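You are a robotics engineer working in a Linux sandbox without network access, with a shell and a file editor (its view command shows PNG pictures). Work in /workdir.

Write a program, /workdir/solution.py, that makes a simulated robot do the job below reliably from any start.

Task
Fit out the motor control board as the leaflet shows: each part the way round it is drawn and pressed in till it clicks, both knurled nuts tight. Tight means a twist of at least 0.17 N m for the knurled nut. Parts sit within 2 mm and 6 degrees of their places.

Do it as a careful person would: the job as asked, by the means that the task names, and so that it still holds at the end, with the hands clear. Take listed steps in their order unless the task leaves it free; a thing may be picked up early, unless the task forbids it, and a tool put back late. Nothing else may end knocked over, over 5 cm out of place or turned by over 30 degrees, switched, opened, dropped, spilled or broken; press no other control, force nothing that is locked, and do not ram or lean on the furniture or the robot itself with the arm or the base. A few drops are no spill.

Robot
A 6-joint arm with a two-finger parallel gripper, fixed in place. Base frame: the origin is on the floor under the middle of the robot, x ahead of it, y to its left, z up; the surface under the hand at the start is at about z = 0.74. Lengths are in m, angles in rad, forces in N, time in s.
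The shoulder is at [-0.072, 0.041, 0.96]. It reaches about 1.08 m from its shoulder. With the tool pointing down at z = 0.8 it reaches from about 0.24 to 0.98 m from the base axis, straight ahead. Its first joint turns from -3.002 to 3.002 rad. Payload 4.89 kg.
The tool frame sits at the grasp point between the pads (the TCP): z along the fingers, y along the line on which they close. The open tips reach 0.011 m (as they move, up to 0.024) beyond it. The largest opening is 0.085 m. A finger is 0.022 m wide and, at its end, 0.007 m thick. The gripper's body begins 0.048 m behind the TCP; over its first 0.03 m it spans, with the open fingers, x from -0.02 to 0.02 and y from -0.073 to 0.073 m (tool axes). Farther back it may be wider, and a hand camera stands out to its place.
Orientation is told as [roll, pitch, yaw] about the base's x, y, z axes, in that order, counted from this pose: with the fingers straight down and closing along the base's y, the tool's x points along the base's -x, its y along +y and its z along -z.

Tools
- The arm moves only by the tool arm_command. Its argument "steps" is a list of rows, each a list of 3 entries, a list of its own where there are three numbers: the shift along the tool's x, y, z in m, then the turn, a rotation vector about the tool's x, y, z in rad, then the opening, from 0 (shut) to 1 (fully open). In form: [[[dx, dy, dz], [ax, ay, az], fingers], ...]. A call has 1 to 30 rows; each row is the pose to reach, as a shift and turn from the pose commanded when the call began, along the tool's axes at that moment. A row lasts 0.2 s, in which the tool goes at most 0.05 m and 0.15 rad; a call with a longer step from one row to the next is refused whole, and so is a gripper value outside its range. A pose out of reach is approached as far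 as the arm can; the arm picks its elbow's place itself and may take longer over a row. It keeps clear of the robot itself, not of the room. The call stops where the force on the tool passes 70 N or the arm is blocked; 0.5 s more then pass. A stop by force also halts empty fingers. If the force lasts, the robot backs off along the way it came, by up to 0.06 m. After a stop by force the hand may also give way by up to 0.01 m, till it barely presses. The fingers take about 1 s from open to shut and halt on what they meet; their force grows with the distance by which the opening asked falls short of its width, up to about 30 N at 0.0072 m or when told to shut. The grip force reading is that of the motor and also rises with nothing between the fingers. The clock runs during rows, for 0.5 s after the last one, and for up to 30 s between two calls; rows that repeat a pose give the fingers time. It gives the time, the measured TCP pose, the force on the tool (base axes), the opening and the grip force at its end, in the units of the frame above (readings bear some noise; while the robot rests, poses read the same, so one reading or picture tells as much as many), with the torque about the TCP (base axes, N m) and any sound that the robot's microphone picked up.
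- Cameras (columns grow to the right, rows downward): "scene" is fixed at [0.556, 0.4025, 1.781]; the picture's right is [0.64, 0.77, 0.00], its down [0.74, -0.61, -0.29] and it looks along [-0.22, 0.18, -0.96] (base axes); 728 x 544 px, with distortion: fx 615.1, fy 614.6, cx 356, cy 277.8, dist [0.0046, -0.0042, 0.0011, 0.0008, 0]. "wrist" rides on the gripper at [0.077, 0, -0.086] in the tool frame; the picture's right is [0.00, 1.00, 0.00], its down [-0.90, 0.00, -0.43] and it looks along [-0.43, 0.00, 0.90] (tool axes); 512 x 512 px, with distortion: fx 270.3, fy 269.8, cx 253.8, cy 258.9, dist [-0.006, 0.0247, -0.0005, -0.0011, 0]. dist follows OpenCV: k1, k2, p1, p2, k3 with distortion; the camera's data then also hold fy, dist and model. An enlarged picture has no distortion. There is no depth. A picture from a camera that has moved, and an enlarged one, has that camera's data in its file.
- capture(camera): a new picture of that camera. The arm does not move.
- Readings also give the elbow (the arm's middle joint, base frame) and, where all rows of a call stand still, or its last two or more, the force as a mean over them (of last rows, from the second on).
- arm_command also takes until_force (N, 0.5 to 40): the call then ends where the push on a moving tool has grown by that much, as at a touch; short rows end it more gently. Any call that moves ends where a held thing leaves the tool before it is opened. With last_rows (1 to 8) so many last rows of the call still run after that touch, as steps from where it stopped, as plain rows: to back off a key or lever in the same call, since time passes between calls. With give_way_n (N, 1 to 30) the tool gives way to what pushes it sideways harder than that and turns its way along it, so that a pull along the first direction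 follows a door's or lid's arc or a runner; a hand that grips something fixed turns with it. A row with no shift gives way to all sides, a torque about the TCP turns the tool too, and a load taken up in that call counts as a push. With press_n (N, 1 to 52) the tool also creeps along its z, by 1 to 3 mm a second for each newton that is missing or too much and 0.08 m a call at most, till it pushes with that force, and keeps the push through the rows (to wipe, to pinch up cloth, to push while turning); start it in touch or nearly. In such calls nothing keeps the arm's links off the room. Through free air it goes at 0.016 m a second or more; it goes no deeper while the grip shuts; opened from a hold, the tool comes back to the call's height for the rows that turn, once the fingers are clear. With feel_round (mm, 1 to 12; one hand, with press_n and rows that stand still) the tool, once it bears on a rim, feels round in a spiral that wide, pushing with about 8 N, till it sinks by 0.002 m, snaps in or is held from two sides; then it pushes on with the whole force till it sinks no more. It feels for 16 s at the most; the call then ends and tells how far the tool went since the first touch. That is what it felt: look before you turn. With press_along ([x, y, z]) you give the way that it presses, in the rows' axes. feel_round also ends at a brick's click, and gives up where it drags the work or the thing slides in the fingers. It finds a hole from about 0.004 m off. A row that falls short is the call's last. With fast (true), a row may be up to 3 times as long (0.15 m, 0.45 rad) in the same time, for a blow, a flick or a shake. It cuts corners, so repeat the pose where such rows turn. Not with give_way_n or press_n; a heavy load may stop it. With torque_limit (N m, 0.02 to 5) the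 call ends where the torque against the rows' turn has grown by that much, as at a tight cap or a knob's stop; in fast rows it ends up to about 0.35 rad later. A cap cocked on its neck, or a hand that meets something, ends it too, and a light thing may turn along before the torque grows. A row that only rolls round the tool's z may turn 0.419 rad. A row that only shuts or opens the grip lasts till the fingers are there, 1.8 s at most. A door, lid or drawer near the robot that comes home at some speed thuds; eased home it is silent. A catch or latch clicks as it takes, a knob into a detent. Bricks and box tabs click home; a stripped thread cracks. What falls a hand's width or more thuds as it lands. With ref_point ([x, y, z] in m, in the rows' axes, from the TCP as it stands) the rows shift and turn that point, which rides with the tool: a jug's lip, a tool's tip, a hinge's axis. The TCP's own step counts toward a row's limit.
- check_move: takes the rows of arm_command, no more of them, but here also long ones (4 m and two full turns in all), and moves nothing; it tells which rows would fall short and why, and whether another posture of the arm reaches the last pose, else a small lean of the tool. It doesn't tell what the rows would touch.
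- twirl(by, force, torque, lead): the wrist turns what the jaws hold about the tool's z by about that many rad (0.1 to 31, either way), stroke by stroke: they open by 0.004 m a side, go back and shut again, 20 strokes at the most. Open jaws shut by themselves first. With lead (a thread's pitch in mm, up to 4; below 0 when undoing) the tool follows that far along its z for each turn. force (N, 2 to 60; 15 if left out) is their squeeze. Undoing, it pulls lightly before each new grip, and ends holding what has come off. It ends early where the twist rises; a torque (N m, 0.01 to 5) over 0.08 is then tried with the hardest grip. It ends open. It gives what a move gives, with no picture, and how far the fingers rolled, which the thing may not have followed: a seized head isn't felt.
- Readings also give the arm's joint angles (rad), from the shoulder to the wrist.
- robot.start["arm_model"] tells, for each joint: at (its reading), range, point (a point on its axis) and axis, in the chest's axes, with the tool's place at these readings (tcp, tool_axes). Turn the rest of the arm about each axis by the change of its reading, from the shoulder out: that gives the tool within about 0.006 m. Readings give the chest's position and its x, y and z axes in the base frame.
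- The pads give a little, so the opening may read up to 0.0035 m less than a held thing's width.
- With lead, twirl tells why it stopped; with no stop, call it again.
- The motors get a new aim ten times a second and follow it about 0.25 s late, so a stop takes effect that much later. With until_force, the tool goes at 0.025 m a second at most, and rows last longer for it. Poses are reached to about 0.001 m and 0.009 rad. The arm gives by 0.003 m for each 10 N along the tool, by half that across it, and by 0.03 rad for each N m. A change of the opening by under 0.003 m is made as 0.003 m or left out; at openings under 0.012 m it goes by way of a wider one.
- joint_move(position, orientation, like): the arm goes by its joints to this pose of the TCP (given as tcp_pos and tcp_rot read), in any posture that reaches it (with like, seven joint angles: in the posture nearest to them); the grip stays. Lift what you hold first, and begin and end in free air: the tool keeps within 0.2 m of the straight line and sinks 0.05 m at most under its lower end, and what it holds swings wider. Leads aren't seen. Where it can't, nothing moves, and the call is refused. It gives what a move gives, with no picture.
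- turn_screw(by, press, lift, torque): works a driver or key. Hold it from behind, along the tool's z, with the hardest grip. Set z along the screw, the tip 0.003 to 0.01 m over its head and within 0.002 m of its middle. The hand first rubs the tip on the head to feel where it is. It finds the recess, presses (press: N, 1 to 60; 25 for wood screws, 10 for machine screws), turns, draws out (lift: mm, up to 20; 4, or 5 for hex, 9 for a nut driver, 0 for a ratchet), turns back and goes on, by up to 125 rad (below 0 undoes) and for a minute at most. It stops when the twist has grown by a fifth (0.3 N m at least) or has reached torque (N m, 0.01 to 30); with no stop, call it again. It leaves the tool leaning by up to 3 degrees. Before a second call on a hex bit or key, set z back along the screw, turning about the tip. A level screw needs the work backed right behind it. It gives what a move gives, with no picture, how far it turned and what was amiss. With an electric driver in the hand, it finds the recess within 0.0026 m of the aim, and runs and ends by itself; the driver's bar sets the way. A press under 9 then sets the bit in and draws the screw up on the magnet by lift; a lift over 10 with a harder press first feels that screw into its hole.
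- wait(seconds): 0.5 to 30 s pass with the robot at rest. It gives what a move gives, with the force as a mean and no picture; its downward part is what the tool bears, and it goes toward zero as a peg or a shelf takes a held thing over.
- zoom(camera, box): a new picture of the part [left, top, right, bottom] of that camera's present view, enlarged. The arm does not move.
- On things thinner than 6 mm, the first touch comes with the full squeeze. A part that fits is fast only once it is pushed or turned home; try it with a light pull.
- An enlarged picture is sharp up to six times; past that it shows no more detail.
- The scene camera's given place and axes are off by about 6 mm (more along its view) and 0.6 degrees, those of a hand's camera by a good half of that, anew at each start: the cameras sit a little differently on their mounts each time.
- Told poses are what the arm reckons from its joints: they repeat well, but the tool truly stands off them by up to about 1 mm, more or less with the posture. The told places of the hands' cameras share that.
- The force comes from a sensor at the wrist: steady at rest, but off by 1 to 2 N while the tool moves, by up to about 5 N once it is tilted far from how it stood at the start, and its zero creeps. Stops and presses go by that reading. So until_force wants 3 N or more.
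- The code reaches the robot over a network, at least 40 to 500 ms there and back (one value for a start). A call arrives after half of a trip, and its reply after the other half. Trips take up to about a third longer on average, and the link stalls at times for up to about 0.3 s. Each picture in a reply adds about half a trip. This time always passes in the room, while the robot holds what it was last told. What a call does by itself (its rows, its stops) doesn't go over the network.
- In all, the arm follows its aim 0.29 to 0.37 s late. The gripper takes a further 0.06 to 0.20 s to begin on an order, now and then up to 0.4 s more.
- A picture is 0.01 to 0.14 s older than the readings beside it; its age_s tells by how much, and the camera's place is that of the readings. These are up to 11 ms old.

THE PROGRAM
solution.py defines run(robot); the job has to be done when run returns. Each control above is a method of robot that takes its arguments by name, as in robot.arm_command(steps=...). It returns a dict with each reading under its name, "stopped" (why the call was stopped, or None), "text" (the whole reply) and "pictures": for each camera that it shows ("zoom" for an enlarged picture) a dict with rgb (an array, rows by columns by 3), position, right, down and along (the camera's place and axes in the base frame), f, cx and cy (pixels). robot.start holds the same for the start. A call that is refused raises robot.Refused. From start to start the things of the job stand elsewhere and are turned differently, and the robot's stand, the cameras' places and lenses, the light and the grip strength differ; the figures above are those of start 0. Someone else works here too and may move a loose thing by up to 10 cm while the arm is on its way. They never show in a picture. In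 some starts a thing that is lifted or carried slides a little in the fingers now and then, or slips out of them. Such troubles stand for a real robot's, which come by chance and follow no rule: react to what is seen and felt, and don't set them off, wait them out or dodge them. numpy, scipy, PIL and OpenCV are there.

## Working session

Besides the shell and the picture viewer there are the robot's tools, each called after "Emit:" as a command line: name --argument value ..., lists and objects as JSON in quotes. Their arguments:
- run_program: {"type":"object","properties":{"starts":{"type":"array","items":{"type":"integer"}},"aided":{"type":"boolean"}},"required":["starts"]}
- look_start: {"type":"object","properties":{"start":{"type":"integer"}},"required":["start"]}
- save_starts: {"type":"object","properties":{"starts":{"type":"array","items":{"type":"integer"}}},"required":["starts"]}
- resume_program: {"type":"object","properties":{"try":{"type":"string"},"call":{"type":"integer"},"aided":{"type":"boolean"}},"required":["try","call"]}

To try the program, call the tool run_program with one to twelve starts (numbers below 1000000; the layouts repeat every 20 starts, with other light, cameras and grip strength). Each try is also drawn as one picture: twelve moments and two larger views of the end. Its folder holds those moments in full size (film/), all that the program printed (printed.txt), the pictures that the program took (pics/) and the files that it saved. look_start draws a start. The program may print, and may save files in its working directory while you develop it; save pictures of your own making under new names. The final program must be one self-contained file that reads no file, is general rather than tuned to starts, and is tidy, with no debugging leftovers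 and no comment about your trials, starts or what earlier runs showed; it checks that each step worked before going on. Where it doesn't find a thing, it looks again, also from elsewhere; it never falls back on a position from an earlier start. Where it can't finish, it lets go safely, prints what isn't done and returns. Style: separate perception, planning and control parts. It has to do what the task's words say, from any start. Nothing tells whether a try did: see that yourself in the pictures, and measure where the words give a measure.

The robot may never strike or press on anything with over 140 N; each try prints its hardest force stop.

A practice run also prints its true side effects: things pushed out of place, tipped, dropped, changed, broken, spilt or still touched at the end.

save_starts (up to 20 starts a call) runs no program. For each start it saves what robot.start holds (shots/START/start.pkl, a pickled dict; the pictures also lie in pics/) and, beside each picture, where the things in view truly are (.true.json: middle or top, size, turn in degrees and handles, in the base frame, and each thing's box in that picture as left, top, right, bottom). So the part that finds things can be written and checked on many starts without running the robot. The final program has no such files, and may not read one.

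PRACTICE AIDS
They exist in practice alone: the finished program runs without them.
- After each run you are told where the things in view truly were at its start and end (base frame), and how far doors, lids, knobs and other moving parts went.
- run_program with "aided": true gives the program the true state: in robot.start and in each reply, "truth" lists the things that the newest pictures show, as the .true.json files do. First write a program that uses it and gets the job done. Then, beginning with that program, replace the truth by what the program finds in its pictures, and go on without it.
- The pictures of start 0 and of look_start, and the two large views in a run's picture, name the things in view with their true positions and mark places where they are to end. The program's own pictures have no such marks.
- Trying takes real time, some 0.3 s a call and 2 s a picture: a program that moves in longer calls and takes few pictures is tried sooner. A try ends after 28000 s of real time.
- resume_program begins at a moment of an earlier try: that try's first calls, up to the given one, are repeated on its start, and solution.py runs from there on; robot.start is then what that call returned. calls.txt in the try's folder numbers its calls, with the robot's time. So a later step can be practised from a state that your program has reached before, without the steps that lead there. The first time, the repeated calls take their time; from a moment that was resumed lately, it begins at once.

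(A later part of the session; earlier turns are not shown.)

```bash
cd /workdir; ls; ls dev; wc -l dev/*.py; cat dev/mk.sh
```

```text
dev
pics
runs
shots
solution.py
start0
board.pkl
board2.pkl
boot0.pkl
boot1.pkl
cal.pkl
d.py
fake.py
he.pkl
lab.pkl
mk.sh
p0_head.py
p1_shapes.py
p2_models.py
p3_fit.py
p4_cal.py
p5_space.py
p6_grasp.py
p7_arm.py
pal.pkl
parts.pkl
t_board.py
t_board2.py
t_boot.py
t_cal.py
t_col.py
t_colour0.py
t_dev.py
t_f.py
t_f2.py
t_he.py
t_lab.py
t_leaf.py
t_m.py
t_m2.py
t_pal.py
t_parts.py
t_plan.py
t_sc.py
t_tune.py
t_world.py
u.py
x1.py
x2.py
x3.py
x4.py
x5.py
x_base.py
    11 dev/d.py
    15 dev/fake.py
    80 dev/p0_head.py
    88 dev/p1_shapes.py
   220 dev/p2_models.py
   218 dev/p3_fit.py
    43 dev/p4_cal.py
   254 dev/p5_space.py
   175 dev/p6_grasp.py
    55 dev/p7_arm.py
    37 dev/t_board.py
    15 dev/t_board2.py
    28 dev/t_boot.py
    14 dev/t_cal.py
    18 dev/t_col.py
     2 dev/t_colour0.py
    38 dev/t_dev.py
    28 dev/t_f.py
    13 dev/t_f2.py
    24 dev/t_he.py
    43 dev/t_lab.py
     2 dev/t_leaf.py
    11 dev/t_m.py
    30 dev/t_m2.py
    38 dev/t_pal.py
    72 dev/t_parts.py
    14 dev/t_plan.py
     9 dev/t_sc.py
    23 dev/t_tune.py
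    10 dev/t_world.py
    40 dev/u.py
    14 dev/x1.py
    25 dev/x2.py
    15 dev/x3.py
    44 dev/x4.py
    53 dev/x5.py
    73 dev/x_base.py
  1892 total
#!/bin/bash
cd /workdir/dev; for f in "$@"; do cat $f.py; done > /workdir/solution.py
```

```bash
cd /workdir/dev; cat p0_head.py p1_shapes.py p2_models.py
```

```text
"""Fit out the motor control board as its leaflet shows.

The file has five parts: geometry helpers, shape models, perception, planning and control.
Lengths are in metres, except in the model tables, which are in millimetres.
"""
import itertools
from dataclasses import dataclass, field

import cv2
import numpy as np
from scipy import ndimage
from scipy.optimize import least_squares
from scipy.spatial.transform import Rotation

MM = 1e-3
DEG = np.pi / 180
EX, EY, EZ = np.eye(3)
DOWN = np.diag([-1.0, 1.0, -1.0])


# ======================================================================================
# Geometry helpers. A pose is a 4 x 4 matrix.
# ======================================================================================

def unit(v):
    v = np.asarray(v, float)
    return v / np.maximum(np.linalg.norm(v, axis=-1, keepdims=True), 1e-12)


def rot(vector):
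    return cv2.Rodrigues(np.asarray(vector, float).reshape(3, 1))[0]


def rotvec(R):
    return Rotation.from_matrix(R).as_rotvec()


def pose(R=None, p=(0, 0, 0)):
    T = np.eye(4)
    if R is not None:
        T[:3, :3] = R
    T[:3, 3] = p
    return T


def inv(T):
    return pose(T[:3, :3].T, -T[:3, :3].T @ T[:3, 3])


def apply(T, points):
    return np.asarray(points) @ T[:3, :3].T + T[:3, 3]


def shifted(T, by):
    return pose(T[:3, :3], T[:3, 3] + by)


def flat_pose(p, yaw):
    return pose(rot(EZ * yaw), p)


def yaw_of(T):
    return np.arctan2(T[1, 0], T[0, 0])


def angle_between(A, B):
    return np.arccos(np.clip((np.sum(A[:3, :3] * B[:3, :3]) - 1) / 2, -1, 1))


def distance_between(A, B):
    return np.linalg.norm(A[:3, 3] - B[:3, 3])


def turn_onto(a, b):
    """The smallest rotation that takes direction a onto direction b."""
    axis = np.cross(a, b)
    if np.linalg.norm(axis) < 1e-9:
        axis = np.cross(a, EX if abs(a[0]) < 0.9 else EY)
    return rot(unit(axis) * np.arccos(np.clip(unit(a) @ unit(b), -1, 1)))


# ======================================================================================
# Shape models. Every shape is a list of flat four-cornered faces with a material each.
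# ======================================================================================

(WOOD, MAT, WHITE, BLACK, GREEN, ORANGE, PURPLE, BLUE, NAVY, RED, YELLOW, GOLD, METAL,
 PCB, CLOTH, PAD, SKY, CARD) = range(18)


@dataclass
class Solid:
    faces: list
    bounds: np.ndarray = None


def prism(outline, z0, z1, material, bevel=0.0, taper=0.0):
    """A convex outline (anticlockwise) drawn out from z0 to z1; taper draws its foot in."""
    outline = np.asarray(outline, float)
    n = len(outline)
    top = np.c_[outline, np.full(n, z1)]
    foot = np.c_[outline - taper * np.sign(outline - outline.mean(0)), np.full(n, z0)]
    quads = [(foot[i], foot[(i + 1) % n], top[(i + 1) % n], top[i]) for i in range(n)]
    for i in range(n // 2 - 1):
        strip = [i, i + 1, n - 2 - i, n - 1 - i]
        quads += [top[strip], foot[strip[::-1]]]
    return Solid([(np.array(q), material, bevel) for q in quads], np.array([[*outline.min(0), z0], top.max(0)]))


def rectangle(x, y, lx, ly):
    return np.array([x, y]) + np.array([[-1, -1], [1, -1], [1, 1], [-1, 1]]) * [lx / 2, ly / 2]


def rounded(x, y, lx, ly, radius, steps=3):
    turns = [np.linspace(k + 2, k + 3, steps + 1) * np.pi / 2 for k in range(4)]
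    centres = rectangle(x, y, lx - 2 * radius, ly - 2 * radius)
    return np.vstack([c + radius * np.c_[np.cos(a), np.sin(a)] for c, a in zip(centres, turns)])


def circle(x, y, diameter, n=16):
    a = np.arange(n) * 2 * np.pi / n
    return np.c_[x + diameter / 2 * np.cos(a), y + diameter / 2 * np.sin(a)]


def block(x, y, lx, ly, z0, z1, material, bevel=0.0, taper=0.0):
    return prism(rectangle(x, y, lx, ly), z0, z1, material, bevel, taper)


def decal(outline, z, material):
    """A flat patch of colour on a face that looks up."""
    faces = prism(outline, z, z + 0.06, material).faces
    return Solid(faces[len(outline)::2])


def tube(outer, inner, z0, z1, material, chamfer=None, lining=None):
    """A wall between two outlines with as many corners; chamfer is (the mouth's outline, depth)."""
    mouth, depth = chamfer or (inner, 0.0)
    rings = [(outer, z0), (outer, z1), (mouth, z1), (inner, z1 - depth), (inner, z0), (outer, z0)]
    rings = [np.c_[o, np.full(len(o), z)] for o, z in rings]
    faces = []
    for k, (a, b) in enumerate(zip(rings, rings[1:])):
        if k != 2 or chamfer:
            kind = lining if k == 3 and lining is not None else material
            faces += [(np.array([a[i - 1], a[i], b[i], b[i - 1]]), kind, 0.0) for i in range(len(a))]
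    return Solid(faces, np.array([rings[0].min(0), rings[1].max(0)]))


def socket(x, y, lx, ly, z0, z1, material, wall=1.8, rim=0.8):
    slot = rectangle(x, y, lx - 2 * wall, ly - 2 * wall)
    mouth = rectangle(x, y, lx - 2 * rim, ly - 2 * rim)
    return tube(rectangle(x, y, lx, ly), slot, z0, z1, material, (mouth, 1.5))


class Shape:
    """The faces of some solids as arrays, in metres."""

    def __init__(self, solids):
        faces = [face for solid in solids for face in solid.faces]
        self.quads = np.array([face[0] for face in faces]) * MM
        self.material = np.array([face[1] for face in faces])
        self.bevel = np.array([face[2] for face in faces]) * MM
        q = self.quads
        self.normal = unit(np.cross(q[:, 2] - q[:, 0], q[:, 3] - q[:, 1]))
        self.boxes = np.reshape([s.bounds for s in solids if s.bounds is not None], (-1, 2, 3)) * MM
        self.corners = np.unique(q.reshape(-1, 3), axis=0)
        self.low, self.high = self.corners.min(0), self.corners.max(0)
        self.middle = (self.low + self.high) / 2
        self.radius = np.linalg.norm(self.corners - self.middle, axis=1).max()



def unbounded(solid):
    return Solid(solid.faces)


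def unseen(solid):
    return Solid([], solid.bounds)


def pin_row(count, span, y):
    pins = [unbounded(block(x, y, 0.64, 0.64, -6, 0, GOLD)) for x in np.linspace(-span / 2, span / 2, count)]
    return pins + [unseen(block(0, y, span + 0.64, 0.64, -6, 0, GOLD))]


def plug_in_card(count, rows, length, width, colour, sink_colour):
    """Two pin headers under a small circuit board that carries a heat sink."""
    solids = [block(0, 0, length, width, 2.5, 4.1, colour, 0.2), unseen(block(1.5, 0, 12, 12, 4.1, 15.9, sink_colour)),
              unbounded(block(1.5, 0, 12, 12, 4.1, 6.9, sink_colour))]
    solids += [unbounded(block(1.5, (i - 2) * 2.68, 12, 1.28, 6.9, 15.9, sink_colour)) for i in range(5)]
    for y in (-rows / 2, rows / 2):
        solids += [block(0, y, length, 2.5, 0, 2.5, BLACK)] + pin_row(count, length - 2.4, y)
    return solids


def driver_solids():
    return plug_in_card(8, 12.7, 20.25, 15.25, PURPLE, BLUE) + [block(-7.6, 0, 4.8, 8, 4.1, 8.45, WHITE, 0.4)]


def processor_solids():
    return plug_in_card(17, 15.2, 43.75, 17.9, NAVY, METAL) + [
        block(-17.9, 0, 9.7, 8.4, 4.1, 7.8, METAL, 0.7), block(15.4, 0, 4.9, 4.9, 4.1, 5.9, BLACK)]


def terminal_solids():
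    solids = [block(0, 0, 21, 12.9, 0, 15, GREEN, 0.5), block(0, 4.26, 20.9, 4.35, 15, 19, ORANGE, 0.5),
              block(0, 0, 18, 6.4, -5.75, 0, GREEN), block(0, 0, 18, 6.4, -7, -5.75, GREEN, taper=0.7)]
    return solids + [decal(circle((i - 1.5) * 5, -1.9, 3.5, 8), 15, METAL) for i in range(4)]


def radio_solids():
    return pin_row(8, 17.8, 0) + [block(0, 0, 21.9, 2.4, 0, 3, BLACK), block(0, 1.93, 21.9, 1.62, 3, 29.9, RED, 0.2),
                                  block(0, -0.7, 16, 3.64, 5.8, 21.9, METAL, 0.4)]


def relay_solids():
    blades = [block(x, y, 6.2, 0.8, -7.4, 0, GOLD) for x in (-5, 5) for y in (-8, 8)]
    return blades + [block(0, 0, 25.9, 25.8, 0, 23.8, BLACK, 0.8), decal(rectangle(0, -8.5, 22.3, 5.2), 23.8, WHITE)]


def fuse_solids(colour):
    blades = [block(x, 0, 5.3, 0.7, -6.5, 0, METAL) for x in (-4.6, 4.6)]
    return blades + [block(0, 0, 18.9, 4.5, 0, 11, colour, 0.4), block(0, 0, 18.9, 5.6, 11, 13, colour, 0.4)]


def bridge_solids():
    solids = [prism(rounded(0, 0, 41.4, 41.4, 3), 0, 4, ORANGE), prism(rounded(0, 0, 40.2, 40.2, 2.8), 4, 16, BLACK)]
    around = (np.arange(16) + 8.5) * np.pi / 8
    for side in (-1, 1):
        end = rounded(side * 70, 0, 16, 18, 7)
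        inboard = side * end[:, 0] < 70
        end[inboard] = rounded(side * 70, 0, 16, 18, 0.05)[inboard]
        hole = np.c_[side * 70 + 3.6 * np.cos(around), 3.6 * np.sin(around)]
        solids += [block(side * 41.35, 0, 41.3, 18, 0, 4, ORANGE), tube(end, hole, 0, 4, ORANGE)]
    return solids


def nut_solids():
    return [tube(circle(0, 0, 24, 24), circle(0, 0, 6.5, 24), 0, 14, METAL)]


PCB_TOP, SOCKET_HEIGHT, MAT_TOP = 14.0, 8.7, 8.0
SEAT, SHOULDER, POST_TOP = PCB_TOP + SOCKET_HEIGHT, PCB_TOP + 32.2, PCB_TOP + 50
COLUMNS = (-68, -36, -4, 28)
POSTS = ((-90, 6), (50, 6))
FUSE_PADS = ((YELLOW, -8), (SKY, 19), (RED, 46))


def sockets(x, y, length, width, rows, z, material, turned=False):
    """One socket, or two that lie the given distance apart."""
    places = [(x + d, y, width, length) if turned else (x, y + d, length, width) for d in {-rows / 2, rows / 2}]
    return [socket(*place, z, z + SOCKET_HEIGHT, material, 1.86, 0.86) for place in places]


def board_solids():
    z = PCB_TOP
    solids = [prism(rounded(0, 0, 210, 140, 7), 0, 8, BLACK), block(0, 0, 196, 124, z - 1.6, z, PCB)]
    solids += sockets(-56, -38, 46.7, 5.1, 15.2, z, BLACK) + sockets(8, -38, 23.1, 5.1, 0, z, BLACK)
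    solids += sockets(72, -41, 20.45, 5.1, 16, z, BLACK)
    marks = [(-84, -38, 3.7, 8.1, WHITE), (8, -46, 16.2, 4.2, WHITE), (72, -58.5, 24.2, 4.2, WHITE)]
    for x in COLUMNS:
        solids += sockets(x, 6, 23.1, 5.1, 12.7, z, BLACK) + sockets(x, 44, 22.3, 10.7, 0, z, GREEN)
        marks += [(x - 14.7, 6, 3.7, 8.1, WHITE), (x, 53.5, 21.1, 3, ORANGE)]
    for colour, y in FUSE_PADS:
        solids += sockets(78, y, 18.6, 5.1, 0, z, BLACK)
        marks.append((78, y, 26.1, 14.2, colour))
    solids += [decal(rectangle(*mark[:4]), z, mark[4]) for mark in marks]
    for post in POSTS:
        solids += [prism(circle(*post, 9, 12), z, SHOULDER, GOLD), prism(circle(*post, 6, 12), SHOULDER, POST_TOP, METAL)]
    solids += [prism(circle(x, y, 4.7, 8), z, z + 1, METAL) for x in (-93, 93) for y in (-57, 57)]
    return solids + [prism(circle(x, -54, 8, 12), z, z + 10.6, BLACK) for x in (28, 40)]


def mat_solids():
    return [block(0, 0, 240, 220, 0, MAT_TOP, MAT), decal(rectangle(0, -103, 90, 9), MAT_TOP, WHITE)]


def left_mat_solids():
    solids = mat_solids() + sockets(-45, 68.4, 46.7, 5.1, 15.2, MAT_TOP, WHITE)
    for i in range(4):
        solids += sockets(56 * i - 84, 4.4, 22.3, 10.7, 0, MAT_TOP, WHITE, i == 2)
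        solids += sockets(56 * i - 84, -62, 23.1, 5.1, 12.7, MAT_TOP, WHITE, i == 1)
    return solids + sockets(55, 67, 23.1, 5.1, 0, MAT_TOP, WHITE)


def right_mat_solids():
    solids = mat_solids() + sockets(-78, -5, 20.45, 5.1, 16, MAT_TOP, WHITE, True)
    for i in range(3):
        solids += sockets(57.5 * i - 79.5, -68, 18.6, 5.1, 0, MAT_TOP, WHITE)
    return solids + [block(x, 66, 6, 24, MAT_TOP, MAT_TOP + 7, WHITE) for x in (-45, 45)]


def leaflet_solids():
    """A card folded like a tent; its front foot runs along x through the origin."""
    tent = prism(np.array([[0, 0], [138, 0], [276, 0], [138, 265]]), -210, 210, CARD)
    return [Solid([(q[:, [2, 0, 1]], m, bevel) for q, m, bevel in tent.faces])]


def finger_tip(gap):
    """How far the finger tips reach beyond the TCP at this opening."""
    return np.sqrt(0.0575 ** 2 - (gap / 2 - 0.0057) ** 2) - 0.0333


def pads_shape(gap):
    """The two finger pads as they look, in the tool's frame."""
    middle = finger_tip(gap) / MM - 18.2
    outline = rounded(0, middle, 22, 37.4, 4.7)
    outline[:8] = rounded(0, middle, 22, 37.4, 0.05)[:8]
    solids = []
    for side in (-1, 1):
        for near, far, material in ((0, 1.55, BLACK), (1.55, 6.6, PAD)):
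            layer = prism(outline, *sorted(side * (gap / MM / 2 + d) for d in (near, far)), material)
            solids.append(Solid([(q[:, [0, 2, 1]] * [1, -1, 1], m, bevel) for q, m, bevel in layer.faces]))
    return Shape(solids)


@dataclass
class Grip:
    """A block of a part (mm) that the jaws can squeeze along one of the part's axes."""
    axis: int
    low: tuple
    high: tuple
    cost: float = 0.0
    spin: float = 0.0


@dataclass(eq=False)
class Kind:
    """rests: the ways in which it can be set down, as (direction of down, turns left till upright).

    twins: turns after which it is the same again. lean: how far the hand may lean while fitting it.
    """
    name: str
    shape: Shape
    grips: tuple = ()
    rests: tuple = (((0, 0, -1), 0),)
    twins: tuple = (np.eye(4),)
    lean: float = 25 * DEG


def all_round(low, high, top=None):
    return Grip(0, low, high), Grip(1, low, high), Grip(2, (*low[:2], top[0]), (*high[:2], top[1]), 3)


def card_kind(name, solids, length, width):
    side = np.arctan2(width / 2 - 6, 11.8)
    grips = (Grip(1, (-4.5, -6, 4.1), (7.5, 6, 15.9)), Grip(0, (-4.5, -6, 4.1), (7.5, 6, 15.9), 0.6),
             Grip(0, (length[0], -width / 2, 1), (length[1], width / 2, 4.1), 0.3),
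             Grip(1, (length[0], -width / 2, 0), (length[1], width / 2, 4.1), 0.8),
             Grip(2, (-4.5, -6, -6), (7.5, 6, 15.9), 3))
    rests = (((0, 0, -1), 0), *(((0, s * np.cos(side), np.sin(side)), 1) for s in (-1, 1)), ((0, 0, 1), 2))
    return Kind(name, Shape(solids), grips, rests)


HALF_TURN = (np.eye(4), pose(rot(EZ * np.pi)))
BLOCK_RESTS = (((0, 0, -1), 0), ((0, -1, 0), 1), ((0, 1, 0), 1), ((-1, 0, 0), 1), ((1, 0, 0), 1))

DRIVER = card_kind("motor driver", driver_solids(), (-10.15, 10.15), 15.3)
PROCESSOR = card_kind("processor card", processor_solids(), (-22.75, 21.9), 17.9)
TERMINAL = Kind("terminal block", Shape(terminal_solids()), all_round((-10.5, -6.5, 0), (10.5, 6.5, 15), (-7, 19)),
                BLOCK_RESTS)
RELAY = Kind("relay", Shape(relay_solids()), all_round((-13, -13, 0), (13, 13, 24), (-7.5, 24)), BLOCK_RESTS)
RADIO = Kind("radio card", Shape(radio_solids()),
             (Grip(1, (-8, -2.5, 5.8), (8, 2.7, 22)), Grip(0, (-11, 1, 3), (11, 2.7, 30), 1)),
             (((0, -1, 0), 0), ((0, 1, 0), 0)), lean=60 * DEG)
FUSES = [Kind(f"{name} fuse", Shape(fuse_solids(colour)),
              (Grip(0, (-9.45, -2.3, 0), (9.45, 2.3, 13)), Grip(1, (-9.45, -2.85, 7), (9.45, 2.85, 13), 0.3),
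               Grip(1, (-7.2, -0.35, -6.5), (7.2, 0.35, 0), 2), Grip(2, (-7.2, -0.6, -6.5), (7.2, 0.6, 13), 3)),
              (((0, -1, -0.05), 0), ((0, 1, -0.05), 0), ((0, 0, 1), 1)), HALF_TURN, 60 * DEG)
         for name, (colour, _) in zip(("yellow", "blue", "red"), FUSE_PADS)]
BRIDGE = Kind("fan bridge", Shape(bridge_solids()),
              (Grip(1, (-17, -20, 4), (17, 20, 16)), Grip(0, (-20, -17, 4), (20, 17, 16), 0.5)), twins=HALF_TURN)
NUT = Kind("knurled nut", Shape(nut_solids()),
           tuple(Grip(1, (-3, -12, 0), (3, 12, 14), spin=a * DEG) for a in range(0, 180, 30)),
           twins=tuple(pose(rot(EZ * a * DEG)) for a in range(0, 360, 45)), lean=1 * DEG)
BOARD = Kind("board", Shape(board_solids()))
LEAFLET = Kind("leaflet", Shape(leaflet_solids()))
MATS = Kind("left mat", Shape(left_mat_solids())), Kind("right mat", Shape(right_mat_solids()))

# The leaflet's steps in their order: each part with its place on the board. The models above
# are built the way round in which the leaflet draws them.
STEPS = [[(kind, pose(p=np.array(place) * MM)) for kind, place in step] for step in (
    [(DRIVER, (x, 6, SEAT)) for x in COLUMNS],
    [(TERMINAL, (x, 44, SEAT)) for x in COLUMNS],
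    [(RADIO, (8, -38, SEAT)), (PROCESSOR, (-56, -38, SEAT))],
    [(kind, (78, y, SEAT)) for kind, (_, y) in zip(FUSES, FUSE_PADS)] + [(RELAY, (72, -41, SEAT))],
    [(BRIDGE, (-20, 6, SHOULDER))],
    [(NUT, (*post, SHOULDER + 4)) for post in POSTS])]
PLACES = [place for step in STEPS for place in step]
PART_KINDS = list(dict.fromkeys(kind for kind, _ in PLACES))
```

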